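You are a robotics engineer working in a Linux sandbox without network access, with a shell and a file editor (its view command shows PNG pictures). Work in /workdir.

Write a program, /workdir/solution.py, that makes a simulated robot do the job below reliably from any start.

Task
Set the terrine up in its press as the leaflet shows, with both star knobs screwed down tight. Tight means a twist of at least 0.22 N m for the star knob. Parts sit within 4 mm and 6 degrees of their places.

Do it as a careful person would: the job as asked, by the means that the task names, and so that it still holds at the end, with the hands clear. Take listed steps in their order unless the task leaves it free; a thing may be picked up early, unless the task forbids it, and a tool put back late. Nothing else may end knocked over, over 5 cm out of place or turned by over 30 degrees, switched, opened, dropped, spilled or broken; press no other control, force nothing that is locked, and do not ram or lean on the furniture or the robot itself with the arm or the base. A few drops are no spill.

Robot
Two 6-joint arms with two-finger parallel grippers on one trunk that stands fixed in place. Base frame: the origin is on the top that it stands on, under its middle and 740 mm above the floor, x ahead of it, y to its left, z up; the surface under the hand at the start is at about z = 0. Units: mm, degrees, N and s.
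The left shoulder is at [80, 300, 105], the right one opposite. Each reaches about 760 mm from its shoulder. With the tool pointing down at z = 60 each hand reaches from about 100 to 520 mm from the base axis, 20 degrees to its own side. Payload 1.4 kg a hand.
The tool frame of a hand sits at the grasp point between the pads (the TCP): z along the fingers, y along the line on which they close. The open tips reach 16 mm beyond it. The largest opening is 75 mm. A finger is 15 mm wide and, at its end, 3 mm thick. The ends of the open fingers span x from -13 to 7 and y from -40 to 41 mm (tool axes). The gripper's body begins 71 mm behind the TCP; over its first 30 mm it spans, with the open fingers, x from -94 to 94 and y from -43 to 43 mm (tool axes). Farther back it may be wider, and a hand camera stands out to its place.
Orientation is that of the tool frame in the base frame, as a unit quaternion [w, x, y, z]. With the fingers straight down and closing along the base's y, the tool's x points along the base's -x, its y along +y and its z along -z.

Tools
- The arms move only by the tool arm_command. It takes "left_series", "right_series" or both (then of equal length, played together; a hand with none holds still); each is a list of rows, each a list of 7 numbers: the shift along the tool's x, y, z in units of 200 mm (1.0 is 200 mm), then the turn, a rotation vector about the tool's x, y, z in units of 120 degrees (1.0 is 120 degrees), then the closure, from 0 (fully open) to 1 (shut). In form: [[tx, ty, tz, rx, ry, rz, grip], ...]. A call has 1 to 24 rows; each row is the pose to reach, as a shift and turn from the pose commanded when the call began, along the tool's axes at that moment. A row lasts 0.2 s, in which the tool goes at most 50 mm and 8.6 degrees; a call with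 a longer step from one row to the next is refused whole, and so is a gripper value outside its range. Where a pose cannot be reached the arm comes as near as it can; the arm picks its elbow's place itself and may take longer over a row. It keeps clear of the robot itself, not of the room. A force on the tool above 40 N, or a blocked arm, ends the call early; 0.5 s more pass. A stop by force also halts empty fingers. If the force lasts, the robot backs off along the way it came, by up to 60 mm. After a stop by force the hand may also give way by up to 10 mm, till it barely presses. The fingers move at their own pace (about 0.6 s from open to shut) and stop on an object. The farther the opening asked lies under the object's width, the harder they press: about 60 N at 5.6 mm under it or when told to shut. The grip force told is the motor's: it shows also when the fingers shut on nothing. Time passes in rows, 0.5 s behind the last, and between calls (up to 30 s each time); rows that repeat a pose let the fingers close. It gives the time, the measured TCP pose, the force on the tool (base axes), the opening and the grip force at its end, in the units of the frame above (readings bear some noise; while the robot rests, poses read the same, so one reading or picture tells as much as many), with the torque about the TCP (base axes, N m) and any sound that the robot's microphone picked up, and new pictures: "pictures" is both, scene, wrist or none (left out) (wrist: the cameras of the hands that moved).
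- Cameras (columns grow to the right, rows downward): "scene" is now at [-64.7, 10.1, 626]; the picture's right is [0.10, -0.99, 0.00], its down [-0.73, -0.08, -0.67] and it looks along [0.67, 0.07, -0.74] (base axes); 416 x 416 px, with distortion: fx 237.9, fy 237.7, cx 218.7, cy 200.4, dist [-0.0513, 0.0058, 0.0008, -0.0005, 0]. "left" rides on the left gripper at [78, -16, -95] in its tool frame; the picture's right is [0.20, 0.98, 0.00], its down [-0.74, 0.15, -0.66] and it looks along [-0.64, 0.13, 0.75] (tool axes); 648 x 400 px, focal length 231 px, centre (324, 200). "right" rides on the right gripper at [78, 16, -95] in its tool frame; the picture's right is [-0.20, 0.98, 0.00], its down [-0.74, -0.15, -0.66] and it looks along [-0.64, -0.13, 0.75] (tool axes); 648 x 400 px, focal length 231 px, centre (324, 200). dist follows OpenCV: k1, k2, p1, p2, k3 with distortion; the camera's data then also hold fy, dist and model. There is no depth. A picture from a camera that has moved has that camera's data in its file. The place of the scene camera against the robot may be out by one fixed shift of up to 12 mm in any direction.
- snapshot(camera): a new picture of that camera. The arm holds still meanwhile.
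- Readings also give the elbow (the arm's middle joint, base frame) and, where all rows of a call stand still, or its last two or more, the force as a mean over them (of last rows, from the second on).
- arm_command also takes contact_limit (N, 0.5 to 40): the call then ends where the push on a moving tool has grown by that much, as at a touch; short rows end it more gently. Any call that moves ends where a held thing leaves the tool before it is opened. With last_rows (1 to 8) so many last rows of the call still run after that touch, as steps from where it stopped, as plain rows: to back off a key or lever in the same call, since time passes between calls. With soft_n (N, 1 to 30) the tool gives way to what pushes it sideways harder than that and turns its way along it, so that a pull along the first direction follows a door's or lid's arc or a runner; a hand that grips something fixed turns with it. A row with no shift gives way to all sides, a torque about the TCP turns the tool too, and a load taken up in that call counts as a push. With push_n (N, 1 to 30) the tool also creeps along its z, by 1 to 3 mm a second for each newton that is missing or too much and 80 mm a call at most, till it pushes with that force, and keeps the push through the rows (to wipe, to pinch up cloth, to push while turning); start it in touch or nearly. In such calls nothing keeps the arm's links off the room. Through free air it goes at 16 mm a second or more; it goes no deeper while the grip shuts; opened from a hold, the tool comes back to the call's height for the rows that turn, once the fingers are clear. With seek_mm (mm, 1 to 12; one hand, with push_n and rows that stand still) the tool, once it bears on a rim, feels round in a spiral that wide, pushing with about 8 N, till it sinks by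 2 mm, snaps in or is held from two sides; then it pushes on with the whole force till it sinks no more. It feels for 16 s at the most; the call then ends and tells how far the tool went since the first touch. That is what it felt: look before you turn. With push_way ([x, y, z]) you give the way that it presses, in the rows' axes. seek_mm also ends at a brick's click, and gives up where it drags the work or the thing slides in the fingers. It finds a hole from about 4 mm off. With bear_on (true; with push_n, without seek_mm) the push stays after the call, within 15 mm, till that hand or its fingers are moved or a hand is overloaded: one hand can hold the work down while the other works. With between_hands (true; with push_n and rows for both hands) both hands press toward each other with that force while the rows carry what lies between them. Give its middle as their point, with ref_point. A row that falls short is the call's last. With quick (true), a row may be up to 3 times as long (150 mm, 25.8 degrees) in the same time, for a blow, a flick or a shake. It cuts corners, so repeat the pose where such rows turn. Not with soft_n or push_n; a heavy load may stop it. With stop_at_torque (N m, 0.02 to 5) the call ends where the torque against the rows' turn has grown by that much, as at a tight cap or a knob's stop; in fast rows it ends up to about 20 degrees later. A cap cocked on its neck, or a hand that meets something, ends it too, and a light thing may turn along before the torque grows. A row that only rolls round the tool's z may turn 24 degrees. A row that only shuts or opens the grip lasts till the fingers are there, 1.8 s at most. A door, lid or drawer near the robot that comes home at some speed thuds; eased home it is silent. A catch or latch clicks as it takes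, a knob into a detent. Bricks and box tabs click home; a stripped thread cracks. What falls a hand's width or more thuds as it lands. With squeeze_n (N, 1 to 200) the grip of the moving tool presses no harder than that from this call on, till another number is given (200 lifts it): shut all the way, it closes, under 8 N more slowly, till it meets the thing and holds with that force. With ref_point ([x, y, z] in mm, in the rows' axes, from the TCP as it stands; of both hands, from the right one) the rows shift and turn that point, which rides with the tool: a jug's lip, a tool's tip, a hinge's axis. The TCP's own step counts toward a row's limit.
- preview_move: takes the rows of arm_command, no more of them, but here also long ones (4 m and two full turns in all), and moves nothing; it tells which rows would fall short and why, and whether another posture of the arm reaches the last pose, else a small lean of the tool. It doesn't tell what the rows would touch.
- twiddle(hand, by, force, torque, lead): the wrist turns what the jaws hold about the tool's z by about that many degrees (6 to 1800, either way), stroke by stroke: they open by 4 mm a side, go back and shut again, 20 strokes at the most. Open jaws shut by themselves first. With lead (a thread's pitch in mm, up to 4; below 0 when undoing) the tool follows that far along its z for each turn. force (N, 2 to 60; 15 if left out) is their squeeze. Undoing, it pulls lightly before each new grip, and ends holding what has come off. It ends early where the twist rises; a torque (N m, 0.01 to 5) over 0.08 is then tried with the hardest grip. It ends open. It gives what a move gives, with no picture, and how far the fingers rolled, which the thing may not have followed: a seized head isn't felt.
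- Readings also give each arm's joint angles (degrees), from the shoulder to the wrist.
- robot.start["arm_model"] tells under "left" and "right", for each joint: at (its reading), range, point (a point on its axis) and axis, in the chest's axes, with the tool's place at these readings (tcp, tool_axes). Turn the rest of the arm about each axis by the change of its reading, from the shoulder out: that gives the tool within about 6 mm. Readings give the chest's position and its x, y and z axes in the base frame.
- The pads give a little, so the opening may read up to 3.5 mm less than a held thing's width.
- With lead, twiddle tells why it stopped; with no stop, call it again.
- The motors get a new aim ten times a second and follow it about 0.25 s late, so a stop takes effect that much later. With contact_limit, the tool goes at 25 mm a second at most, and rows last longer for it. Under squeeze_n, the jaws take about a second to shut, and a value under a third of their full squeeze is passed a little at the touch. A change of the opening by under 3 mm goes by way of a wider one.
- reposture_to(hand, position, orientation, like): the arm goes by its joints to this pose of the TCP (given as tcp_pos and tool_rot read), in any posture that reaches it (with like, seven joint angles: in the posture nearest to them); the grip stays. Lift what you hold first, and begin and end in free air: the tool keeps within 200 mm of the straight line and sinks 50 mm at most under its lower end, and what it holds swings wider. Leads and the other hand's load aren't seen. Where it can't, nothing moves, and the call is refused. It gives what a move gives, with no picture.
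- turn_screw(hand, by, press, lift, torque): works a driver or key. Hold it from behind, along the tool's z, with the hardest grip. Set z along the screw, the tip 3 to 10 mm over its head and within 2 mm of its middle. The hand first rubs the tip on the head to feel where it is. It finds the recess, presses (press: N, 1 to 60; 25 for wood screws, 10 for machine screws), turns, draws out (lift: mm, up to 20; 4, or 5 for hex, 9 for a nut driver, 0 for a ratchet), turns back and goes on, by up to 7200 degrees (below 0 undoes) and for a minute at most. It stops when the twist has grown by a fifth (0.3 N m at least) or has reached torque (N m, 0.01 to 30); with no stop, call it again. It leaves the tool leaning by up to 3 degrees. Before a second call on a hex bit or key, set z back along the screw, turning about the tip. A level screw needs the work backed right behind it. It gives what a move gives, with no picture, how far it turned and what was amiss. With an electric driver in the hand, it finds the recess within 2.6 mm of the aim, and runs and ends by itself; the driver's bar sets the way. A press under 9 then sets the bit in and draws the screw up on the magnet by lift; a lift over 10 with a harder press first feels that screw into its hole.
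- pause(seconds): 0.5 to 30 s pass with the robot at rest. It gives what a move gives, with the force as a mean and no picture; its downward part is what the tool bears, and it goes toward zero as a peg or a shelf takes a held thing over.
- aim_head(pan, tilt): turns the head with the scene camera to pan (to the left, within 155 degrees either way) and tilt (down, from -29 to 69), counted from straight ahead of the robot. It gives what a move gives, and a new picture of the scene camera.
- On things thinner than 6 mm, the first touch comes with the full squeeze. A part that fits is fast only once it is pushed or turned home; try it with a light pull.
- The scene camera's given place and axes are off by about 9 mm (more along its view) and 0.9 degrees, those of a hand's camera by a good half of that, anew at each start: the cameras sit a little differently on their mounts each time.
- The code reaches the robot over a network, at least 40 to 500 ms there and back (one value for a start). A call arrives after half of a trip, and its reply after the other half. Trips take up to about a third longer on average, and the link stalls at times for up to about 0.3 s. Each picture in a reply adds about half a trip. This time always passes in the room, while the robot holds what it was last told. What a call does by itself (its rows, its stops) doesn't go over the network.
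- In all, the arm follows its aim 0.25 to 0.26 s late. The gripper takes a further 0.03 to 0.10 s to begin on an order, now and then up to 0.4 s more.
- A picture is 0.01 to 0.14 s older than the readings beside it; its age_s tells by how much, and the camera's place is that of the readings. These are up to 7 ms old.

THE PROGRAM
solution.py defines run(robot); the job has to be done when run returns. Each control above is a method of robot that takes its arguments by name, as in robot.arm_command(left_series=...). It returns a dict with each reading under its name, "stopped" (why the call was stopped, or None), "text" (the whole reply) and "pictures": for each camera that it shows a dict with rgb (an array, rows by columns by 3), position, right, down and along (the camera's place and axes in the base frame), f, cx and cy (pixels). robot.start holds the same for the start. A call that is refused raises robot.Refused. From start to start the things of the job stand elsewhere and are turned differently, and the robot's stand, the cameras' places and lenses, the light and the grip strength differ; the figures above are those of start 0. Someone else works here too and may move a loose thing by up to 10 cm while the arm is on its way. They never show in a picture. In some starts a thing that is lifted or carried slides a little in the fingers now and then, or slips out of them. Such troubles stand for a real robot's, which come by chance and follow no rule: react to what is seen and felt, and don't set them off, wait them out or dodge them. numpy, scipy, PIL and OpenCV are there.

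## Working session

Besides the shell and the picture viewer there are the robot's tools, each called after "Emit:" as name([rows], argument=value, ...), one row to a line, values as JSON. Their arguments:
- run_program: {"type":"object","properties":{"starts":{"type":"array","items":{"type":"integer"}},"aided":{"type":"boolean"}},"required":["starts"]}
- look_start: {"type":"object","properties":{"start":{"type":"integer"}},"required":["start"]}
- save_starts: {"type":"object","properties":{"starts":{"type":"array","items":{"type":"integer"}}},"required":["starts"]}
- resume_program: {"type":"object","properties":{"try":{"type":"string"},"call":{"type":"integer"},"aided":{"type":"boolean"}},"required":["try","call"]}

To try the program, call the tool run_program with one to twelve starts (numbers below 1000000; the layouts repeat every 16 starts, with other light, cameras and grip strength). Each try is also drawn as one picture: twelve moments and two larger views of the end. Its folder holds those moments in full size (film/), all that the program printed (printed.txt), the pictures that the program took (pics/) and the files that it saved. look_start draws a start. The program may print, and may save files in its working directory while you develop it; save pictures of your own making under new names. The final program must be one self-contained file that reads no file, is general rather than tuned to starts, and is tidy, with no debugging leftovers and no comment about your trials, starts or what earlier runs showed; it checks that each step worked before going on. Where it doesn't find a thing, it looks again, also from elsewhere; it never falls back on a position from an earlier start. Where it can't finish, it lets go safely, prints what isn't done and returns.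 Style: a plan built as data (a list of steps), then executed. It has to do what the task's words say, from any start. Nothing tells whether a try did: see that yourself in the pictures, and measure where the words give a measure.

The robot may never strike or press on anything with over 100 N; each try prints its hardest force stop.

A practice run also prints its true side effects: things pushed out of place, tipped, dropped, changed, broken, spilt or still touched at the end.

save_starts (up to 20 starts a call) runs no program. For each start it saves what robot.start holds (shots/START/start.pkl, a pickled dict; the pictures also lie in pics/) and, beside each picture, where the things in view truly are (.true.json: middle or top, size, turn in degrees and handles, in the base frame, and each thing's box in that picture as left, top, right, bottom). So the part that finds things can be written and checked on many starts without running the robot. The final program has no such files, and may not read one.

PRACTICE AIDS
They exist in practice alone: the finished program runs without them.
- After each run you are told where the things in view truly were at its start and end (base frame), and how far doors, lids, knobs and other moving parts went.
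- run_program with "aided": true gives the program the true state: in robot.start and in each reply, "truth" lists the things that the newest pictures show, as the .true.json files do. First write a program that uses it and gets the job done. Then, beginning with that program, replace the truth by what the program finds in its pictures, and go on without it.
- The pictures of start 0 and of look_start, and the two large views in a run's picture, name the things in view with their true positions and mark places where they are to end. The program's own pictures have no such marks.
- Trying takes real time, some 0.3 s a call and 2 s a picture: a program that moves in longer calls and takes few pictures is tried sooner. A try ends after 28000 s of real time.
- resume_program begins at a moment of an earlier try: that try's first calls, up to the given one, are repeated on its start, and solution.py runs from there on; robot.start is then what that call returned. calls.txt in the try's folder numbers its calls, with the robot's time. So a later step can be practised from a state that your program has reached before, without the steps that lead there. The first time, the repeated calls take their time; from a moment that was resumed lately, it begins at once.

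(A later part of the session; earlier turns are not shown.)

```bash
cd /workdir; cat src/g_planner.py src/h_survey.py
```

```text
# ---------------------------------------------------------------- choosing how to take a part

# A grip: the point (x, y) between the pads, the height of the finger tips, the direction of the tool,
# the width of what is gripped, the opening to come with, and how much less it is liked than the best one.
Grip = namedtuple("Grip", "x y height yaw width opening cost")
# A part: its weight in N, how far it may lean when carried, how many turns leave it the same, its grips,
# how far the tool may be tilted, and how far the fingers may be rolled against its sides when they take it.
Part = namedtuple("Part", "weight lean turns grips tilt rolls")
PARTS = {
    "tray": Part(1.0, 15, 2, [Grip(x, s * 41.25, 5.5, 0, 2.5, 28, abs(x) / 4) for s in ENDS for x in (0, -20, 20)],
                 48, (0, -5, 5)),
    "mould": Part(4.6, 10, 2, [Grip(x, 0, 28, 0, 56, 75, abs(x) / 2) for x in (0, -12, 12, -24, 24)],
                  48, (0, -6, 6, -12, 12, -18, 18, -24, 24, -30, 30)),
    "plate": Part(0.8, 20, 2, [Grip(x, 0, 14, 0, 14, 44, abs(x) / 3) for x in (0, -7, 7)]
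                  + [Grip(0, 0, 20, 90, 36, 52, 4)], 48, (0, -6, 6, -12, 12)),
    "block": Part(0.2, 30, 24, [Grip(0, 0, 14, 0, 25, 56, 0)], 48, (0,)),
    "bar": Part(2.4, 12, 2, [Grip(0, 0, 1, 0, 28, 46, 0)], 36, (0, -4, 4, -8, 8, -12, 12)),
    "knob": Part(0.2, 30, 5, [Grip(2, 0, 7, yaw, 40, 68, 0) for yaw in (90, 270)], 42, (0,)),
}
STROKE, FIRST_STROKE = 72, 90  # how far a knob is turned at a time
Grasps = namedtuple("Grasps", "grips reaches holds costs")
Choice = namedtuple("Choice", "cost arm grip reach hold")
NO_CHOICE = Choice(np.inf, None, None, None, None)


def turns(count):
    return turn(Z, np.arange(count) * 360 / count)


def backed(tool, far):
    """The tool drawn back along its fingers and up."""
    return shift(z=0.45 * far) @ tool @ shift(z=-0.65 * far)


def grasps(kind):
    """For each way to take a part: its grip, the tool's pose on it before and after lifting, and a cost."""
    part, found = PARTS[kind], []
    for grip, roll, tilt in product(part.grips, part.rolls, range(-part.tilt, part.tilt + 1, 6)):
        hold = turn(Z, grip.yaw) @ turn(Y, -tilt) @ DOWN
        pad = put(hold, np.array([(-3.0, 0, 4)]))[0]
        hold[:3, 3] = grip.x - pad[0], grip.y - pad[1], grip.height - put(hold, FINGER_TIP)[:, 2].min()
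        pivot = shift(grip.x, grip.y, grip.height + 4) @ turn(Z, grip.yaw)
        reach = pivot @ turn(X, roll) @ inv(pivot) @ hold
        reach[2, 3] += max(0, 1 + grip.opening / 2 * abs(np.sin(np.radians(roll))) - grip.height)
        balls = hand_balls(1, grip.opening)
        if (SHAPES[kind].distance(put(reach, balls[:, :3])) - balls[:, 3]).min() > FINE:
            flat_view = max(0, 1 - (hold @ lens(1))[2, 3] / 90)
            found.append((grip, reach, hold, grip.cost + (tilt / 17) ** 2 + 1.8 * abs(roll) + 25 * flat_view))
    grips, *rest = zip(*found)
    return Grasps(grips, *map(np.array, rest))


class Planner:
    """Picks arms, grasps and places to stand."""

    def __init__(self, room, arms):
        self.room, self.arms, self.whim = room, arms, 0.0
        self.grasps = {kind: grasps(kind) for kind in PARTS}

    def viewpoints(self, arm, centre, count):
        """Postures, far apart, from which the hand's camera sees a point above the fingers."""
        draw = RANDOM.uniform((-180, -55, -30, -0.4, -0.55, 220), (180, 20, 30, 0.4, -0.3, 360), (4000, 6)).T
        tools = turn(Z, draw[0]) @ turn(Y, draw[1]) @ turn(X, draw[2]) @ DOWN
        rays = np.c_[draw[3], draw[4], np.ones(4000)]
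        rays *= (draw[5] / norm(rays, axis=1))[:, None]
        tools[:, :3, 3] = centre - put(tools @ arm.lens(), rays[:, None])[:, 0]
        q = arm.solve(tools)
        q = q[(leeway(q) > 6) & (tools[:, 2, 3] > 110) & (abs(q[:, 0]) < 100) & (q[:, 1] > -35)][:300]
        q = q[self.room.gaps(arm, q, WIDEST) >= 40] if len(q) else q
        if not len(q):
            return []
        chosen = [q[norm(q - arm.q, axis=1).argmin()]]
        while len(chosen) < count:
            apart = np.min([norm((q - other) * (1, 1.5, 1.5, 1.5, 1.5, 0.4), axis=1) for other in chosen], 0)
            chosen.append(q[np.argsort(apart)[int(0.9 * len(q))]])
        return chosen

    def best_ways(self, arm, thing, ways, stages, openings, slack=0):
        """For each grasp: its least cost and the turn of the part that gives it.

        Each stage of the move holds tool poses, by grasp and turn, and their give.
        """
        poses, give = zip(*stages)
        tools, openings = np.stack(poses, 2), np.array(openings)
        cost = np.empty(tools.shape[:2])
        for opening in set(openings):
            some = openings == opening
            cost[some] = self.room.rate(arm, tools[some], opening, [thing], give, slack)
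        cost += RANDOM.uniform(0, self.whim, cost.shape)
        return cost.min(1), ways[cost.argmin(1)]

    def taking(self, arm, thing, grips, reaches):
        ways = turns(thing.part.turns)
        tools = thing.place() @ ways @ reaches[:, None]
        stages = [(tools, 0), (shift(z=25) @ tools, 7), (backed(tools, 65), 18)]
        return self.best_ways(arm, thing, ways, stages, [grip.opening for grip in grips])

    def giving(self, arm, thing, pose, entry, grips, holds, slack=0):
        screwed = thing.kind == "knob" and entry > 0
        ways = turns(40 if screwed else thing.part.turns)
        tools = [pose @ turn(Z, -angle) @ ways @ holds[:, None] for angle in range(0, 1 + screwed * FIRST_STROKE, 45)]
        stages = [(tool, 0) for tool in tools] + [(backed(tools[-1], 40), 18)]
        stages.append((shift(z=entry + 14) @ tools[0], 12 if thing.kind == "bar" else 5))
        return self.best_ways(arm, thing, ways, stages, [min(grip.width + 14, WIDEST) for grip in grips], slack)

    def choose(self, thing, goal, entry):
        """The best way to carry a thing to a goal in one go."""
        (grips, reaches, holds, costs), best = self.grasps[thing.kind], NO_CHOICE
        for arm in self.arms:
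            taking, ways = self.taking(arm, thing, grips, reaches)
            able = np.flatnonzero(np.isfinite(taking))
            if len(able):
                total = (costs + taking)[able] + 3 * arm.parked
                total += self.giving(arm, thing, goal, entry, [grips[i] for i in able], holds[able])[0]
                i = able[total.argmin()]
                if total.min() < best.cost:
                    best = Choice(total.min(), arm, grips[i], ways[i] @ reaches[i], ways[i] @ holds[i])
        return best

    def turning(self, knob):
        """The best way to work a knob that is on its stud."""
        (grips, reaches, _, costs), ways, best = self.grasps[knob.kind], turns(knob.part.turns), NO_CHOICE
        tools = [knob.place() @ turn(Z, -share * STROKE) @ ways @ reaches[:, None] for share in (0, 0.5, 1)]
        stages = [(tool, 0) for tool in tools] + [(backed(tools[0], 40), 18)]
        for arm in self.arms:
            cost, way = self.best_ways(arm, knob, ways, stages, [56] * len(grips))
            cost += costs + 8 * arm.parked
            i = cost.argmin()
            if cost[i] < best.cost:
                best = Choice(cost[i], arm, grips[i], way[i] @ reaches[i], None)
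        return best

    def free_spots(self, thing):
        """Poses on the table at which a thing would stand clear of everything else."""
        yaws = np.arange(0, 180, 15) if thing.part.turns == 2 else np.zeros(1)
        x, y, yaw = np.meshgrid(np.arange(150, 500, 30), np.arange(-480, 500, 30), yaws)
        spots = shift(x.ravel(), y.ravel()) @ turn(Z, yaw.ravel())
        balls = thing.shape.balls()
        points = put(spots, balls[:, :3])
        gaps = np.min([self.room.clearance(arm, points, balls[:, 3], [thing], table=False) for arm in self.arms], 0)
        return RANDOM.permutation(spots[gaps > 18])[:500]

    def spot_costs(self, arm, thing, spots, grips, holds, costs):
        """For each spot: the least cost of having the thing there in one of the best of these grasps."""
        total = np.full(len(spots), np.inf)
        for i in np.argsort(costs)[:10]:
            if np.isfinite(costs[i]):
                tools = spots[:, None] @ turns(min(thing.part.turns, 8)) @ holds[i]
                stages = np.stack([tools, backed(tools, 65)], 2)
                cost = self.room.rate(arm, stages, grips[i].opening, [thing], (0, 18))
                total = np.minimum(total, costs[i] + cost.min(1))
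        return total + norm(spots[:, :2, 3] - thing.place()[:2, 3], axis=1) / 200

    def relay(self, thing, goal, entry):
        """A spot on the table to which one grasp takes a thing, and from which another takes it to its goal."""
        (grips, reaches, holds, costs), spots = self.grasps[thing.kind], self.free_spots(thing)
        there = onward = np.full(len(spots), np.inf)
        for arm in self.arms:
            taking = costs + self.taking(arm, thing, grips, reaches)[0]
            giving = costs + self.giving(arm, thing, goal, entry, grips, holds)[0]
            there = np.minimum(there, self.spot_costs(arm, thing, spots, grips, holds, taking))
            onward = np.minimum(onward, self.spot_costs(arm, thing, spots, grips, holds, giving))
        return min(zip(there + onward, spots), key=lambda pair: pair[0], default=(np.inf, None))

    def resting_place(self, arm, grip):
        """A spot on the table for what an arm holds."""
        spots = self.free_spots(arm.load)
        costs = self.spot_costs(arm, arm.load, spots, [grip], [inv(arm.load.pose)], [0])
        if not np.isfinite(costs).any():
            raise Trouble(f"there is no room to put the {arm.load.kind} down")
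        return spots[costs.argmin()]


# ---------------------------------------------------------------- finding things

# How a thing shows from above: its tint, its half sizes and the heights between which it is that wide;
# how many such patches are tried, how far off a patch may put it, and its pose when it rests like that.
Look = namedtuple("Look", "tint a b heights count error rest", defaults=(5, (6, 6, 0.1, 0.1, 0.1, 4), np.eye(4)))
LOOKS = {
    "leaflet": [Look(LIGHT, 215, 20, (0,), 16, (15, 15, 3, 0.6, 0.6, 4))],
    "press": [Look(LIGHT, 135, 58, (0, 10))],
    "tray": [Look(LIGHT, 95, 42, (0, 20))],
    "mould": [Look(ORANGE, 80, 28, (0, 60))],
    "bar": [Look(LIGHT, 133, 14, (0, 12))],
    "plate": [Look(LIGHT, 75, 23, (0, 9))],
    "block": [Look(BLUE, 12, 12, (0, 40))],
    "knob": [Look(DARK, 19, 19, (11, 24), 5, (6, 6, 0.1, 0.1, 0.1, 25))],
}
Find = namedtuple("Find", "merit pose carrier eye picture")
SURE, LIKELY = 1.27, 1.1  # merits of a find: how well it fills its stencil plus the share of its edges seen
ASKEW = np.array([0, 0, 3, 3, 3, 0])  # how a part may sit on the press
HUNCH = 0.65  # stands in for the stencil where a thing is looked for at a given place


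def stencil(look, yaw):
    """Weights that add up a footprint and take off what lies along its four sides."""
    margin = 9 + look.a / 10
    marks = CELL * np.arange(-(half := int((np.hypot(look.a, look.b) + margin) / CELL) + 1), half + 1)
    spots = abs(np.stack(np.meshgrid(marks, marks, indexing="ij"), -1) @ turn(Z, yaw)[:2, :2]) - (look.a, look.b)
    within, beyond = ramp(spots, 0, -CELL), ramp(spots, 1, 1 + CELL) * ramp(spots, margin + CELL, margin)
    inside, ends, sides = within.prod(-1), beyond[..., 0] * within[..., 1], within[..., 0] * beyond[..., 1]
    return inside / inside.sum() - ends / ends.sum() / 2 - sides / sides.sum() / 2


def from_above(picture, camera, image, height):
    """An image of the picture's size, redrawn on the map at some height; what is not in view is nan."""
    points = put(inv(camera), MAP + (0, 0, height))
    pixels = picture.project(points)
    return np.where(picture.shows(pixels) & (points[..., 2] > 30), pick(image.astype(np.float32), pixels), np.nan)


def patches(picture, camera, look):
    """How well, and where on the table, patches have the tint and outline of a thing; y points off the camera."""
    tinted = likeness(picture.image, look.tint)
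    solid = np.nan_to_num(np.min([from_above(picture, camera, tinted, z) for z in look.heights], 0), nan=0.4)
    yaws = np.arange(0, 180, 5 if look.a > 50 else 15) if look.a > look.b else [0]
    scores = np.array([cv2.filter2D(solid, -1, stencil(look, yaw)) for yaw in yaws])
    best = scores.max(0) + RANDOM.uniform(0, 1e-4, solid.shape)
    peaks = np.argwhere((best == ndimage.maximum_filter(best, 9)) & (best > 0.3))
    found = []
    for i, j in sorted(peaks, key=lambda cell: -best[tuple(cell)])[:look.count]:
        spot = shift(*MAP[i, j]) @ turn(Z, yaws[scores[:, i, j].argmax()])
        found.append((best[i, j], spot @ turn(Z, 180 * (put(inv(spot), camera[None, :3, 3])[0, 1] > 0))))
    return found


class Finder:
    """Looks for things in views, which are pairs of a camera and its picture."""

    def __init__(self, belief, room):
        self.belief, self.room, self.hunches, self.refuted = belief, room, [], []
        self.leaflets = [Thing(belief, "leaflet") for _ in range(3)]

    @property
    def missing(self):
        return [thing for thing in self.room.things if not thing.found]

    def others(self, thing):
        return [other for other in self.room.things if other.known and other is not thing]

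    def taken(self, thing, pose):
        """Whether a pose would put a thing into the middle of another; on the press only its twin counts."""
        middle = put(pose, np.array([(*thing.shape.prisms[0, :2], max(6, thing.shape.height / 5))]))
        return any(other.shape.distance(put(inv(other.place()), middle))[0] < 4
                   for other in self.others(thing) if pose[2, 3] < 8 or other.kind == thing.kind)

    def doubts(self, thing, pose):
        """How often a close look has not shown such a thing there."""
        return sum(kind == thing.kind and norm(place - pose[:3, 3]) < 25 for kind, place in self.refuted)

    def search(self, thing, views):
        """Fits a thing's edges to every patch that looks like it, and to every hunch."""
        for eye, picture in views:
            camera, looks = eye.camera(picture), LOOKS[thing.kind]
            others = [(other.shape, inv(camera) @ other.place()) for other in self.others(thing)]
            guesses = [(score, spot @ look.rest, look.error, None)
                       for look in looks for score, spot in patches(picture, camera, look)]
            guesses += [(HUNCH, pose, np.add(looks[0].error, ASKEW * bool(carrier)), carrier)
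                        for kind, pose, carrier in self.hunches if kind == thing.kind]
            for score, pose, error, carrier in guesses:
                within_reach = np.hypot(pose[0, 3] - 60, abs(pose[1, 3]) - 300) < 700
                if (within_reach or not thing.part) and not self.taken(thing, pose):
                    fit = Sighting(picture, thing.shape, inv(camera) @ pose, scatter(pose, error), others).fit()
                    if fit and fit.length > 20:
                        pose = pose @ twist(fit.offset)
                        yield Find(score + fit.support - 0.12 * self.doubts(thing, pose), pose, carrier, eye, picture)

    def adopt(self, thing, finds, least):
        """Takes the best find as a thing's pose, if it has that much merit, and tells whether it has."""
        finds = [find for find in finds if find.merit > least and not self.taken(thing, find.pose)]
        if finds:
            _, pose, carrier, eye, picture = max(finds, key=lambda find: find.merit)
            if thing.kind == "press" and pose[:3, 0] @ thing.pose[:3, 0] < 0:
                pose = pose @ turn(Z, 180)
            if carrier:
                self.belief.assume(thing, inv(carrier.place()) @ pose, 4 * ON_TABLE + ASKEW, carrier)
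            else:
                self.belief.assume(thing, pose, (50, 50, 0.1, 0.1, 0.1, 30))
                forecast = Forecast(self.belief, lambda change: inv(eye.camera(picture, change)) @ thing.place(change))
                forecast.learn(np.zeros(6), np.linalg.inv(thing.scatter((3, 3, 99, 99, 99, 3))))
        return bool(finds)

    def measure(self, thing, views):
        return [self.belief.observe(eye, picture, thing, self.others(thing)) for eye, picture in views]

    def find_leaflets(self, views):
        """Adds the leaflets that stand about to the obstacles, once."""
        finds = list(self.search(self.leaflets[0], views)) if self.leaflets else []
        while self.leaflets:
            leaflet = self.leaflets.pop()
            if self.adopt(leaflet, finds, SURE):
                self.room.things.append(leaflet)

    def review(self, views):
        """Checks the press, and keeps only a hunch of each loose part, since someone may have moved it."""
        for thing in self.room.things:
            if thing.kind == "press" and thing.found:
                seen = self.measure(thing, views)
                if False in seen and True not in seen:
                    thing.forget()
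            elif thing.part and thing.found and not thing.carrier:
                self.hunches.append((thing.kind, thing.place(), None))
                thing.forget()

    def scan(self, views, least):
        for thing in self.missing:
            if self.adopt(thing, self.search(thing, views), least):
                self.measure(thing, views)

    def foreign(self, picture, camera):
        """The map of what is neither bare table nor a known thing, in one picture."""
        red, green, blue = np.moveaxis(np.log(cv2.GaussianBlur(picture.image, (0, 0), 0.8) + 0.03), -1, 0)
        bare = (abs(red - green) < 0.1) & (blue - green > -0.25) & (blue - red < 0.13) & (green > -1.1)
        picture = copy(picture)
        picture.covered = picture.covered.copy()
        solids = [(thing.shape, thing.place()) for thing in self.room.things if thing.known]
        for shape, pose in solids + [(POLE, np.eye(4))] + [(ARM_FOOT, shift(60, 300 * s)) for s in ENDS]:
            for corners in shape.corners.reshape(-1, 8, 3):
                picture.cover(put(inv(camera) @ pose, corners), 5)
        return from_above(picture, camera, ~bare, 0)

    def map_clutter(self, views):
        maps = [self.foreign(picture, eye.camera(picture)) for eye, picture in views]
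        taken = np.nan_to_num(np.fmin.reduce(maps)) > 0.5
        taken = ndimage.binary_closing(ndimage.binary_opening(taken, iterations=2), iterations=3)
        self.room.note_clutter(ndimage.binary_fill_holes(taken))
```

```bash
cd /workdir; cat src/i_job.py
```

```text
# ---------------------------------------------------------------- the job

# A step: what is done with which part; the part beneath it and how much of its play in that one may be used;
# its place on the press; and how far above that place it begins to slide in.
Step = namedtuple("Step", "action kind base play x height entry")
PLAN = [
    Step("place", "tray", "press", 0, 0, 11, 8),
    Step("place", "mould", "tray", 1, 0, 15, 16),
    Step("place", "plate", "mould", (0.8, 0.2), 0, 60, 15),
    Step("place", "block", "plate", 1.2, -RING_X, 70, 7.5),
    Step("place", "block", "plate", 1.2, RING_X, 70, 7.5),
    Step("place", "bar", "press", 0, 0, 110, 24),
    Step("fasten", "knob", "press", 0, -STUD_X, 130, 4),
    Step("fasten", "knob", "press", 0, STUD_X, 130, 4),
]
TRIES = 10
HEAD_VIEWS, MORE_HEAD_VIEWS = ((0, 52), (32, 52), (-32, 52)), ((0, 69), (60, 55), (-60, 55))
HAND_VIEWS = ((520, 80), (500, 380), (230, 120))  # the points that the left hand looks at, and mirrored the right
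SLIDE = np.array([3, 0.3, 5, 1.5, 6, 1])  # how a part may slide in the fingers
PITCH, TIGHT_HEIGHT = 1.25, 122.0
STROKES = 34  # so many are enough to run a knob down
TIGHT_TORQUE = 0.38  # N m beyond the free-running reading; 0.22 are asked for
LIGHT_SQUEEZE = 10  # N, so that the fingers slip on a knob before they can drag the press round


class Descent:
    """Lowers what an arm holds to a goal; goal() tells the latest idea of that pose."""

    def __init__(self, job, arm, goal, entry):
        self.arm, self.thing, self.goal, self.entry, self.aside = arm, arm.load, goal, entry, np.eye(4)
        cost, ways = job.planner.giving(arm, self.thing, goal(), entry, [job.grip], inv(self.thing.pose)[None], 3)
        if not np.isfinite(cost[0]):
            raise Trouble(f"the {self.thing.kind} cannot be set down as it is held")
        self.way = ways[0]
        self.errors = RANDOM.normal(size=(400, 3)) * (1.6, 1.6, 0.7 * (self.thing.part.turns == 2))
        self.odds = np.ones(len(self.errors))

    def tool(self, height, motion=np.eye(4)):
        return shift(z=height) @ self.goal() @ self.aside @ motion @ self.way @ inv(self.thing.pose)

    def offset(self):
        return inv(self.goal()) @ self.thing.place() @ inv(self.way)

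    def height(self):
        return self.offset()[2, 3]

    def wiggle(self, height):
        phase = np.radians(np.arange(1, 25) * 30)
        size = 4.5 * abs(np.sin(phase / 4)) ** 0.5
        sway = size * np.sin(1.5 * phase) * 30 / max(self.thing.shape.half[0], 75)
        self.arm.trace(self.tool(height, shift(size * np.cos(phase), size * np.sin(phase)) @ turn(Z, sway)), 20)

    def step_aside(self, tried):
        """Aims at where the opening likeliest is, now that it has not been found at this offset."""
        def fits(first, second):
            x, y, yaw = np.moveaxis(abs(first - second), -1, 0)
            return np.maximum(x, y + np.radians(yaw) * self.thing.shape.half[0]) < 1.4

        self.odds[fits(self.errors, np.r_[tried[:2, 3], yaw_of(tried)])] *= 0.1
        x, y, yaw = self.errors[(fits(self.errors[:, None], self.errors) @ self.odds).argmax()]
        self.aside = shift(x, y) @ turn(Z, yaw)

    def sinks(self):
        """Tries to slide the part home, and tells whether it went."""
        arm, inside, home = self.arm, self.entry - 3.5, min(self.entry / 2, 4)
        arm.glide(self.tool(max(self.entry - 7, 0)), 3)
        self.tried = self.offset()
        if self.height() > inside:
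            self.wiggle(self.entry - 5)
        if self.height() > inside + 1:
            return False
        if self.height() > 6:
            arm.glide(self.tool(2), 3)
        arm.push = 1.5
        arm.glide(self.tool(-1), 3)
        if self.height() > home:
            self.wiggle(-1)
        return self.height() < home

    def bites(self):
        """Tries to start a knob on its thread, and tells whether it then withstands a light pull."""
        arm = self.arm
        arm.glide(self.tool(2), 3)
        self.tried, arm.push = self.offset(), 2
        self.wiggle(0)
        arm.trace(self.tool(-1, turn(Z, np.linspace(0, -FIRST_STROKE, 16)[1:])), 30)
        low, arm.push = self.height(), None
        arm.glide(self.tool(low + 6, turn(Z, -FIRST_STROKE)), 3)
        return self.height() < low + 2.5


class Job:
    def __init__(self, robot):
        self.belief = Belief()
        self.head = Head(robot, self.belief)
        self.arms = [Arm(robot, self.belief, name) for name in SIDES]
        self.things = [Thing(self.belief, kind) for kind in ["press"] + [step.kind for step in PLAN]]
        self.press, self.room = self.things[0], Room(self.things)
        self.planner, self.finder = Planner(self.room, self.arms), Finder(self.belief, self.room)
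        self.calibrated, self.done, self.grip = set(), {}, None

    # ---- looking

    def first(self, kind):
        return next(thing for thing in self.things if thing.kind == kind)

    def unused(self, kind):
        """The parts of a kind that no step is done with; one that has got onto the press goes before the others."""
        parts = [thing for thing in self.things
                 if thing.kind == kind and thing.known and thing not in self.done.values()]
        return [thing for thing in parts if thing.place()[2, 3] > 30] or parts

    def look(self, arm, *things, least=LEAST_SUPPORT):
        """Takes a picture and measures the things in it.  Tells of each whether it is there, or None."""
        picture, seen = arm.snap(), []
        for thing in things:
            others = [other for other in self.finder.others(thing)
                      if norm(other.place()[:2, 3] - thing.place()[:2, 3]) < 330]
            drift = SLIDE if thing.held else ON_TABLE * (2 if thing.carrier else 4 if thing is self.press else 8)
            if thing.held:
                self.belief.doubt(thing, SLIDE / 8)
            seen.append(self.belief.observe(arm, picture, thing, others, drift, least))
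        return seen

    def lose(self, thing):
        self.finder.refuted.append((thing.kind, thing.place()[:3, 3]))
        thing.forget()
        raise Trouble(f"the {thing.kind} is not where it was thought to be")

    def head_views(self, aims):
        pictures = [self.head.snap(pan, tilt) for pan, tilt in aims]
        for picture, arm in product(pictures, self.arms):
            for hull in arm.hulls():
                picture.cover(put(inv(self.head.camera(picture)), hull), 1)
        return [(self.head, picture) for picture in pictures]

    def further_views(self):
        """Yields views from ever other places: the head's first, then the hands'."""
        yield self.head_views(MORE_HEAD_VIEWS)
        if self.press.known and not any(arm.load for arm in self.arms):
            for arm in self.arms:
                self.call(arm)
                for centre in [self.press.place()[:3, 3] + (0, 0, 60)] + [(x, y * arm.side, 0) for x, y in HAND_VIEWS]:
                    for q in self.planner.viewpoints(arm, centre, 2):
                        self.room.travel(arm, q)
                        yield [(arm, arm.snap())]

    def survey(self, step):
        """Finds the things afresh.  The part of the step may also have got onto the press."""
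        for arm in self.arms:
            self.park(arm)
        finder, overview, further = self.finder, self.head_views(HEAD_VIEWS), self.further_views()
        finder.hunches = [(step.kind, self.seat(step), self.press)] if self.press.known else []
        finder.find_leaflets(overview)
        finder.review(overview)
        finder.scan(overview, SURE)
        finder.map_clutter(overview)
        views = list(overview)
        while finder.missing and (more := next(further, None)):
            finder.scan(more, SURE)
            views += more
        finder.scan(views, LIKELY)
        finder.map_clutter(overview)
        if not self.press.known:
            raise Trouble("the press is not to be seen")

    def inspect(self, thing):
        """Measures a part on the press afresh, from two sides."""
        arm, seen = self.call_any(), []
        self.belief.doubt(thing, ON_TABLE + ASKEW / 2)
        for q in self.planner.viewpoints(arm, thing.place()[:3, 3], 2):
            self.room.travel(arm, q)
            seen += self.look(arm, self.press, thing)[1:]
        if True not in seen:
            self.lose(thing)

    def calibrate(self, arm):
        """Learns the camera's mount from the fingers, and the joints' errors from views of the press."""
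        good = 0
        for q in self.planner.viewpoints(arm, self.press.place()[:3, 3] + (0, 0, 30), 7):
            self.room.travel(arm, q)
            if good == 0:
                arm.see_fingers()
            good += self.look(arm, self.press) == [True]
            if good == 4:
                self.calibrated.add(arm)
                return
        self.lose(self.press)

    # ---- moving

    def park(self, arm):
        """Takes an arm out of the way; with a load it only swings outward."""
        if arm.load:
            self.room.travel(arm, np.r_[-50, READY[1:]])
        elif not arm.parked:
            self.room.travel(arm, np.r_[arm.q[0], READY[1:]])
            arm.follow([PARKED], 44)

    def call(self, arm):
        """Makes room for an arm and brings it out; the first time, its errors are measured."""
        for other in self.arms:
            if other is not arm:
                self.park(other)
        if arm.parked:
            arm.follow([READY], 44)
        if arm not in self.calibrated:
            self.calibrate(arm)

    def call_any(self):
        """Calls the arm that is out already, or else the one nearer to the press."""
        arm = min(self.arms, key=lambda arm: (arm.parked, -arm.side * self.press.place()[1, 3]))
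        self.call(arm)
        return arm

    def withdraw(self, arm, far):
        """Draws a hand back, or lifts its load, in a way that is within its reach."""
        ways = [backed(arm.place(), far), arm.place() @ shift(z=-far)] * (not arm.load)
        for goal in ways + [shift(z=far) @ arm.place(), shift(z=far / 2) @ arm.place()]:
            if leeway(arm.posture(goal)) > -2:
                return arm.glide(goal, 6 if arm.load else 8)

    def approach(self, thing, choice, far):
        """Brings the open fingers round a thing, measuring it on the way."""
        arm, before = choice.arm, thing.place()
        self.call(arm)
        arm.opening = choice.grip.opening
        self.room.travel(arm, arm.posture(backed(thing.place() @ choice.reach, far)))
        # A long part that has been moved lengthwise still shows many of its edges.
        wary = thing.part.turns == 2 and not self.finder.doubts(thing, before)
        for distance, least in ((32, 0.6 if wary else LEAST_SUPPORT), (8, LEAST_SUPPORT)):
            if self.look(arm, thing, least=least) != [True]:
                self.lose(thing)
            moved = untwist(inv(before) @ thing.place())
            if distance > 8 and (norm(moved[:3]) > 14 or norm(moved[3:]) > 10):
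                raise Trouble(f"the {thing.kind} lies otherwise than was thought")
            arm.glide(backed(thing.place() @ choice.reach, distance))
        arm.settle(thing.place() @ choice.reach, 1.2, 3)

    def take(self, thing, choice):
        """Grips a thing and lifts it."""
        arm, self.grip = choice.arm, choice.grip
        self.approach(thing, choice, 65)
        off = untwist(inv(arm.place()) @ thing.place() @ choice.reach)
        arm.grip(0)
        if not self.holds(arm):
            arm.grip(choice.grip.opening)
            self.lose(thing)
        meant = twist(off * (1, 0, 1, 0, 1, 0)) @ inv(choice.hold)
        self.belief.assume(thing, meant, (1.2, 0.4, 1.2, 0.8, 1.2, 0.6), arm)
        arm.load = thing
        self.withdraw(arm, 25)
        self.check_load(arm)

    def check_load(self, arm, *marks):
        """Measures the load in the fingers, and the marks beneath it."""
        if not self.holds(arm):
            arm.drop()
            raise Trouble("the part has slipped out of the fingers")
        return self.look(arm, *marks, arm.load)[:-1]

    def holds(self, arm):
        return max(self.grip.width - 5, 1) < arm.width < self.grip.width + 4

    def release(self, arm, carrier):
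        """Lets go of the load where it stands and draws back."""
        thing = arm.load
        arm.relax()
        self.belief.hand_over(thing, carrier, (0.8, 0.8, 1.5, 1, 1, 1))
        arm.load = None
        arm.grip(min(arm.width + 15, WIDEST))
        self.withdraw(arm, 40)

    def set_down(self, arm, spot):
        """Puts the load on the table."""
        thing, descent = arm.load, Descent(self, arm, lambda: spot, 0)
        self.room.travel(arm, arm.posture(descent.tool(16)))
        self.check_load(arm)
        arm.glide(descent.tool(4), 4)
        arm.push = 1
        arm.glide(descent.tool(-1.5), 3)
        self.release(arm, None)
        self.belief.assume(thing, upright(thing.pose, 0), ON_TABLE * 2)
        self.look(arm, thing)

    def seat(self, step):
        """Where a step's part is to go: as near its place on the press as its play in the part beneath allows."""
        base = inv(self.press.place()) @ self.first(step.base).place()
        yaw = (yaw_of(base) + 90) % 180 - 90
        off = base[:2, 3] + (0, step.x * np.radians(yaw))
        x, y = np.sign(off) * np.maximum(abs(off) - step.play, 0)
        return self.press.place() @ shift(step.x + x, y, step.height) @ turn(Z, yaw)

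    def fetch(self, step):
        """Takes a part for a step; if no one grasp will do, it is first moved to where one does."""
        goal = self.seat(step)
        for hop in range(3):
            loose = self.unused(step.kind)
            if not loose:
                raise Trouble(f"no {step.kind} is to be seen")
            choice, thing = min(((self.planner.choose(thing, goal, step.entry), thing) for thing in loose),
                                key=lambda pair: pair[0].cost)
            cost, spot = self.planner.relay(thing, goal, step.entry) if choice.cost > 45 else (np.inf, None)
            if cost < choice.cost - 10 * hop:
                choice = self.planner.choose(thing, spot, 0)
            else:
                spot = None
            if choice.arm:
                self.take(thing, choice)
                if spot is None:
                    return choice.arm
                self.set_down(choice.arm, spot)
        raise Trouble(f"the {step.kind} cannot be brought to its place")

    def insert(self, arm, step, test):
        """Carries the load to its place and tries it there, each time a little aside, till it passes the test."""
        marks = dict.fromkeys([self.press, self.first(step.base)])
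        descent = Descent(self, arm, lambda: self.seat(step), step.entry)
        self.room.travel(arm, arm.posture(descent.tool(step.entry + 14)))
        seen = self.check_load(arm, *marks)
        for attempt in range(8):
            arm.settle(descent.tool(step.entry + 7), 1.5, 2)
            seen += self.check_load(arm, *marks)
            if True not in seen and False in seen:
                self.lose(self.press)
            arm.settle(descent.tool(step.entry + 4), 0.7, 5)
            if test(descent):
                return
            arm.push = None
            arm.glide(shift(z=step.entry + 7 - descent.height()) @ arm.place(), 4)
            descent.step_aside(descent.tried)
        raise Trouble(f"the {step.kind} does not go in")

    def sits_well(self, thing, step):
        offset = shift(-step.x, 0, -step.height) @ thing.pose
        yaw = (yaw_of(offset) + 90) % 180 - 90 if thing.part.turns == 2 else 0
        return norm(offset[:2, 3]) < 3.5 and offset[2, 3] < max(4, step.entry / 3) and np.hypot(yaw, tilt_of(offset)) < 5

    def in_place(self, step):
        """The step's part if, after some trouble, it proves to sit in its place all the same."""
        for thing in self.unused(step.kind):
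            if thing.carrier is self.press:
                self.inspect(thing)
                if self.sits_well(thing, step):
                    return thing
        return None

    # ---- the actions of the plan, which return their part

    def place(self, step):
        """Sets a part in its place and checks in a picture that it sits there."""
        thing = self.in_place(step)
        if not thing:
            arm = self.fetch(step)
            thing = arm.load
            self.insert(arm, step, Descent.sinks)
            self.release(arm, self.press)
            seen = self.look(arm, *dict.fromkeys([self.press, self.first(step.base)]), thing)[-1]
            if not (seen and self.sits_well(thing, step)):
                raise Trouble(f"the {step.kind} is not seen to sit well")
        self.belief.constrain(thing, upright(thing.pose, step.height), (9, 9, 0.4, 0.3, 0.3, 9))
        return thing

    def fasten(self, step):
        """Starts a knob on its stud and screws it tight."""
        knob = self.in_place(step)
        if not knob:
            arm = self.fetch(step)
            knob = arm.load
            self.insert(arm, step, Descent.bites)
            self.release(arm, self.press)
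            self.belief.assume(knob, shift(step.x, 0, step.height) @ turn(Z, yaw_of(knob.pose)),
                               (0.4, 0.4, 1, 0.5, 0.5, 4), self.press)
            self.look(arm, self.press, knob)
        if not self.tighten(knob):
            self.belief.assume(knob, self.seat(step) @ turn(Z, yaw_of(knob.pose)), ON_TABLE + ASKEW)
            raise Trouble("the knob has not taken to its thread")
        return knob

    def tighten(self, knob):
        """Spins a knob down in a light grip and, when it stops, turns it on in a firm one.  Tells if it is tight."""
        choice = self.planner.turning(knob)
        if not choice.arm:
            raise Trouble("the knob is out of reach")
        arm, self.grip, free = choice.arm, choice.grip, []
        self.approach(knob, choice._replace(grip=choice.grip._replace(opening=56)), 40)

        def swing(start, end, opening, **options):
            arm.opening = opening
            angles = np.linspace(start, end, 2 + int(abs(end - start) / 7))[1:]
            arm.trace(knob.place() @ turn(Z, -angles) @ choice.reach, 40, **options)
            return arm.reply[arm.name + "_wrist_torque"][Z]

        for stroke in range(STROKES + 6):
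            arm.push = 1.5 if stroke < 4 else None
            torque = swing(0, STROKE, 0, squeeze_n=LIGHT_SQUEEZE)
            arm.push = None
            if not self.holds(arm):
                self.lose(knob)
            knob.pose[2, 3] = max(knob.pose[2, 3] - PITCH * STROKE / 360, TIGHT_HEIGHT)
            idle = np.clip(np.median(free), 0.04, 0.15) if free else 0.1
            free.append(torque)
            if torque > idle + 0.17 or stroke >= STROKES:
                swing(STROKE, STROKE / 2, 56)
                arm.grip(0)
                for angle in np.arange(STROKE / 2, STROKE, 1.2):
                    if swing(angle, angle + 1.2, 0) > idle + TIGHT_TORQUE:
                        arm.relax()
                        arm.grip(56)
                        self.withdraw(arm, 40)
                        return True
            swing(STROKE, 0, 56)
        return False

    # ---- going through the plan

    def free_hands(self):
        """After trouble, gets the hands and their loads clear of the work."""
        for arm in self.arms:
            arm.push = None
            if not arm.load and arm.opening < WIDEST:
                arm.grip(min(max(arm.width + 15 * (arm.opening == 0), arm.opening), WIDEST))
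            if not arm.parked and self.room.gaps(arm, arm.q, arm.width, arm.load) < 22:
                self.withdraw(arm, 30)
            if arm.load:
                self.check_load(arm)

    def put_loads_down(self):
        for arm in self.arms:
            if arm.load:
                self.set_down(arm, self.planner.resting_place(arm, self.grip))

    def carry_out(self, step):
        """Does a step, trying again after trouble, and tells whether it is done."""
        for attempt in range(TRIES):
            self.planner.whim = 2.0 * attempt
            try:
                if attempt:
                    self.free_hands()
                if self.finder.missing:
                    self.survey(step)
                self.put_loads_down()
                if not self.calibrated:
                    self.call_any()
                self.done[step] = getattr(self, step.action)(step)
                return True
            except Trouble as trouble:
                print(f"To {step.action} the {step.kind}: {trouble}.")
        return False

    def stand_down(self):
        """Leaves the hands empty and clear.  A load for which there is no room is lowered till it touches."""
        for attempt in range(6):
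            with suppress(Trouble):
                for arm in self.arms:
                    if arm.load and attempt > 2:
                        with suppress(Trouble):
                            arm.trace(shift(z=-np.arange(3, arm.place()[2, 3] + 3, 3)) @ arm.place(), 5, contact_limit=12)
                        arm.drop()
                if attempt or len(self.done) < len(PLAN):
                    self.free_hands()
                    self.put_loads_down()
                for arm in self.arms:
                    self.park(arm)
                return
        print("The hands could not be parked.")

    def run(self):
        for arm in self.arms:
            with suppress(Trouble):
                arm.follow([np.r_[arm.q[0], READY[1:]], PARKED], 44)
        for step in PLAN:
            if not self.carry_out(step):
                break
        self.stand_down()
        left = [f"{step.action} the {step.kind}" for step in PLAN if step not in self.done]
        print("Not done: " + ", ".join(left) + "." if left else "The terrine is in its press and both knobs are tight.")


def run(robot):
    Job(robot).run()
```

```bash
cd /workdir; cat src/z_dev.py; cat dev/ov.py; cat dev/ed.py; cat dev/smoke.py
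```

```text
import pickle, time, traceback, sys
np.set_printoptions(precision=1, suppress=True, linewidth=250)
LOG, CALLS, NOW = [], [0], {}
NAMES = {'terrine press': 'press', 'drip tray': 'tray', 'terrine mould': 'mould', 'pressing plate': 'plate', 'bridge bar': 'bar', 'pusher block': 'block', 'star knob': 'knob'}
OUT = open('say.txt', 'w')
_print = print
def say(*a): _print('[%d]' % CALLS[0], *[round(float(x), 2) if isinstance(x, float) else x for x in a], file=OUT, flush=True)
def print(*a): say('PRINT', *a); _print('[%d]' % CALLS[0], *[str(x)[:130] for x in a])
class Spy:
    def __init__(s, r): s.r = r; s.start = r.start; s.Refused = r.Refused; s.truth = r.start.get('truth')
    def __getattr__(s, n):
        def f(**k):
            if CALLS[0] > 950: raise SystemExit('too long')
            o = getattr(s.r, n)(**k); CALLS[0] += 1
            if o.get('pictures'): s.truth = o.get('truth')
            odd = [l for l in o['text'].split('\n') if l and not l.startswith(('left_', 'right_', 'chest', 'head', 'time', 'left joints allow', 'right joints allow'))]
            if o.get('stopped') or (odd and n == 'arm_command'): say('   REPLY:', o.get('stopped'), odd)
            return o
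        return f
def wrap(cls, name, after):
    old = getattr(cls, name)
    def new(s, *a, **k):
        t0 = time.process_time(); r = old(s, *a, **k); after(s, r, time.process_time() - t0, *a, **k); return r
    setattr(cls, name, new)
_cmd = Arm.command
def cmd(s, aims, **k):
    q0, a0 = s.q, s.aim
    try: _cmd(s, aims, **k)
    finally:
        who = [f.name for f in traceback.extract_stack(limit=7)[:-1] if f.name not in ('new', 'follow', 'trace')][-3:]
        f, tq, d = s.reply[s.name + '_wrist_force'], s.reply[s.name + '_wrist_torque'], NOW.get('descent')
        LOG.append(dict(kind='move', n=CALLS[0], h=s.name, who=who, q0=q0, a0=a0, aims=np.array(aims), q=s.q, sag=s.bend, load=s.load and (s.load.kind, s.load.pose), w=s.width, f=f, tq=tq, err=s.errors.copy()))
        if d and s.load is d.thing and 'travel' not in who: say('      mv', '.'.join(who), untwist(d.offset()), 'F', f, 'w', s.width)
        elif 'tighten' in who: say('      mv', '.'.join(who), s.place()[:3, 3], 'yaw %.1f' % yaw_of(s.place() @ turn(Z, 90)), 'F', f, 'T', tq, 'w', s.width, s.reply[s.name + '_gripper_force'])
Arm.command = cmd
wrap(Descent, '__init__', lambda s, *a: NOW.update(descent=s))
wrap(Descent, 'step_aside', lambda s, *a: say('   ASIDE', untwist(s.aside)))
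wrap(Job, 'sits_well', lambda s, r, t, th, step: say('   SEAT', th.kind, r, th.pose[:3, 3], 'yaw %.1f tilt %.1f' % (yaw_of(th.pose), tilt_of(th.pose))))
def chosen(s, c, t, th, *a): say('CHOOSE', th.kind, c.cost, c.arm and (c.arm.name, c.grip[:4], untwist(inv(DOWN) @ c.reach)[3:]), '%.1fs' % t)
wrap(Planner, 'choose', chosen); wrap(Planner, 'turning', chosen)
wrap(Planner, 'relay', lambda s, r, t, *a: say('RELAY', r[0], r[1] is not None and (r[1][:2, 3], round(yaw_of(r[1]))), '%.1fs' % t))
FITS = []
wrap(Sighting, 'fit', lambda s, f, t: FITS.append((s, f)))
_obs = Belief.observe
def obs(s, eye, picture, thing, others=(), *a, **k):
    t0 = time.process_time(); FITS.clear(); r = _obs(s, eye, picture, thing, others, *a, **k); S, f = FITS[0]
    tr = [t for t in (eye.robot.truth or []) if NAMES.get(t['name']) == thing.kind]; p = thing.place(); c = put(p, np.array([[0, 0, getattr(thing.shape, 'height', 0) / 2]]))[0]
    t = min(tr, key=lambda t: norm(c - t['centre']), default=None)
    say('   obs', getattr(eye, 'name', 'head'), thing.kind + '*' * thing.held, {True: 'OK', False: 'FAIL', None: 'none'}[r], f and ('s%.2f l%d' % (f.support, f.length)), f and f.offset, *['wide s%.2f' % g.support + (' %s' % g.offset if g.support > f.support + 0.1 else '') for _, g in FITS[1:] if g],
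        'at', c, *(['err', c - t['centre'], 'yaw %.1f' % ((yaw_of(p) - t['yaw'] + 180 / getattr(thing.part, 'turns', 2)) % (360 / getattr(thing.part, 'turns', 2)) - 180 / getattr(thing.part, 'turns', 2)), 'tilt', t['tilt']] if t else []))
    if thing.kind != 'fingers': LOG.append(dict(kind='obs', n=CALLS[0], h=getattr(eye, 'name', 'head'), thing=thing.kind, held=thing.held, data=picture.data, wood=eye.wood, covered=np.packbits(picture.covered), seen=S.seen, spread=S.spread, others=[(o.kind, p) for o, (_, p) in zip(others, S.others)], fit=f and tuple(f), ok=bool(r), truth=eye.robot.truth, w=getattr(eye, 'width', 0), place=p, err=eye.errors.copy(), camera=eye.camera(picture)))
    return r
Belief.observe = obs
wrap(Head, 'snap', lambda s, p, t, *a: LOG.append(dict(kind='scene', n=CALLS[0], data=p.data, wood=s.wood, truth=s.robot.truth, q=[arm.q for arm in NOW['job'].arms], aim=a)))
_adopt = Finder.adopt
def adopt(s, thing, finds, least):
    finds = sorted(finds, key=lambda f: -f.merit); r = _adopt(s, thing, finds, least)
    say('ADOPT', thing.kind, least, r and (thing.place()[:3, 3], round(yaw_of(thing.place())), round(tilt_of(thing.place()))), *['%.2f%s' % (f.merit, f.pose[:3, 3].round().astype(int)) for f in finds[:5]])
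    return r
Finder.adopt = adopt
wrap(Arm, 'snap', lambda s, p, t: LOG.append(dict(kind='wrist', n=CALLS[0], h=s.name, data=p.data, wood=s.wood, covered=np.packbits(p.covered), camera=s.camera(p))))
def run(robot):
    t0 = time.time()
    try:
        NOW['job'] = job = Job(Spy(robot)); job.run()
    finally:
        print('real %.0f cpu %.0f' % (time.time() - t0, time.process_time())); pickle.dump(LOG, open('log.pkl', 'wb'))
import os;os.environ['OPENBLAS_NUM_THREADS']='1'
import pickle,sys,glob
from core import *
np.set_printoptions(precision=2, suppress=True, linewidth=200)
def load(run): return pickle.load(open(glob.glob(f'/workdir/runs/{run}*/log.pkl')[0],'rb'))
def pic(e):
    p=Picture(e['data'],e['wood']);p.covered=np.unpackbits(e['covered'])[:p.covered.size].reshape(p.covered.shape);return p
def sight(e,p=None,shape=None):
    return Sighting(p or pic(e),shape or SHAPES[e['thing']],e['seen'],e['spread'],[(SHAPES[k],q) for k,q in e['others']])
def draw(e,refit=True,size=640,over=True,gamma=0.75,pad=12):
    S=sight(e);f=S.fit() if refit else (e['fit'] and Fit(*e['fit']))
    off=f.offset if f else np.zeros(6)
    pts,px,out,ln,c=S.visible(off)
    if len(px)<3: px=np.array([[0,0],[647,399.]]);over=False
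    lo=np.maximum(px.min(0)-pad,0).astype(int);hi=np.minimum(px.max(0)+pad,S.picture.size).astype(int)
    k=min(size/(hi-lo)[0],size*0.75/(hi-lo)[1])
    im=(255*(e['data']['rgb'][lo[1]:hi[1],lo[0]:hi[0]]/255.)**gamma).astype(np.uint8)
    im=cv2.resize(im,None,fx=k,fy=k,interpolation=cv2.INTER_CUBIC)
    if over:
        m,cl=S.picture.edges_near(px,out,c,2)
        for p,w in zip(px,cl):
            q=((p+0.5-lo)*k-0.5).round().astype(int);cv2.circle(im,tuple(map(int,q)),1,(0,255,0) if w>0.4 else (255,0,255),-1)
    o=np.zeros((int(size*0.75)+1,size+1,3),np.uint8);o[:im.shape[0],:im.shape[1]]=im
    cv2.putText(o,'%d %s%s %s'%(e['n'],e['thing'],'*'*e['held'],f and '%.2f'%f.support),(3,14),0,0.5,(255,255,0),1)
    return o
def mont(ims,cols=2,name='a'):
    while len(ims)%cols: ims.append(np.zeros_like(ims[0]))
    cv2.imwrite(f'/workdir/v/{name}.png',np.vstack([np.hstack(ims[i:i+cols]) for i in range(0,len(ims),cols)])[...,::-1])
if __name__=='__main__':
    L=load(sys.argv[1]);kind=sys.argv[2];ns=list(map(int,sys.argv[3:]))
    E=[e for e in L if e['kind']=='obs' and e['thing']==kind and (not ns or e['n'] in ns)]
    n=len(E);size=640 if n<=4 else 430 if n<=9 else 320
    mont([draw(e,size=size,over=not os.environ.get('RAW'),refit=not os.environ.get('OLD')) for e in E[:16]],2 if n<=4 else 3 if n<=9 else 4,os.environ.get('O','a'))
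def sub(p,*pairs):
    s=open('/workdir/src/'+p).read()
    for a,b in pairs:
        if isinstance(a,tuple): i=s.index(a[0]);j=s.index(a[1],i) if a[1] else len(s);s=s[:i]+b+s[j:]
        else:
            assert s.count(a)==1,(p,a,s.count(a));s=s.replace(a,b)
    open('/workdir/src/'+p,'w').write(s)
# runs the built solution.py on a mock robot with stored head pictures and useless wrist pictures
import os;os.environ['OPENBLAS_NUM_THREADS']='1'
import sys,pickle,numpy as np,runpy
os.makedirs('/tmp/smoke',exist_ok=True);os.chdir('/tmp/smoke')
import importlib.util
sp=importlib.util.spec_from_file_location('sol','/workdir/solution.py');sol=importlib.util.module_from_spec(sp);sp.loader.exec_module(sol)
from scipy.spatial.transform import Rotation
S=pickle.load(open('/workdir/dev/scenes.pkl','rb'))['014_start0']
class Mock:
    class Refused(Exception): pass
    def __init__(s):
        s.start=pickle.load(open('/workdir/shots/0/start.pkl','rb'));s.o=dict(s.start);s.o.pop('pictures')
        s.M={h:sol.frame(Rotation.from_quat(np.roll(s.o[h+'_tool_rot'],-1)).as_matrix(),s.o[h+'_tcp_pos']) for h in sol.SIDES};s.n=0
    def arm_command(s,**k):
        for h,side in sol.SIDES.items():
            if h+'_series' in k:
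                R=np.array(k[h+'_series']);M=s.M[h]=s.M[h]@sol.twist(R[-1,:6]*np.repeat([200,120],3));q=sol.backward(side,M)
                s.o[h+'_tcp_pos']=M[:3,3];s.o[h+'_tool_rot']=np.roll(Rotation.from_matrix(M[:3,:3]).as_quat(),1);s.o[h+'_joint angles']=np.insert(q,2,0);s.o[h+'_gripper_width']=75*(1-R[-1,6])
        return dict(s.o,stopped=None,text='')
    def aim_head(s,pan,tilt): return dict(s.o,text='',pictures={'scene':S[{32:0,-32:1}.get(pan,2)]['data']})
    def snapshot(s,camera):
        d=dict(s.start['pictures'][camera]);C=s.M[camera]@sol.lens(sol.SIDES[camera]);d.update(position=C[:3,3],right=C[:3,0],down=C[:3,1],along=C[:3,2]);return dict(text='',pictures={camera:d})
sol.TRIES=2
sol.run(Mock())
```

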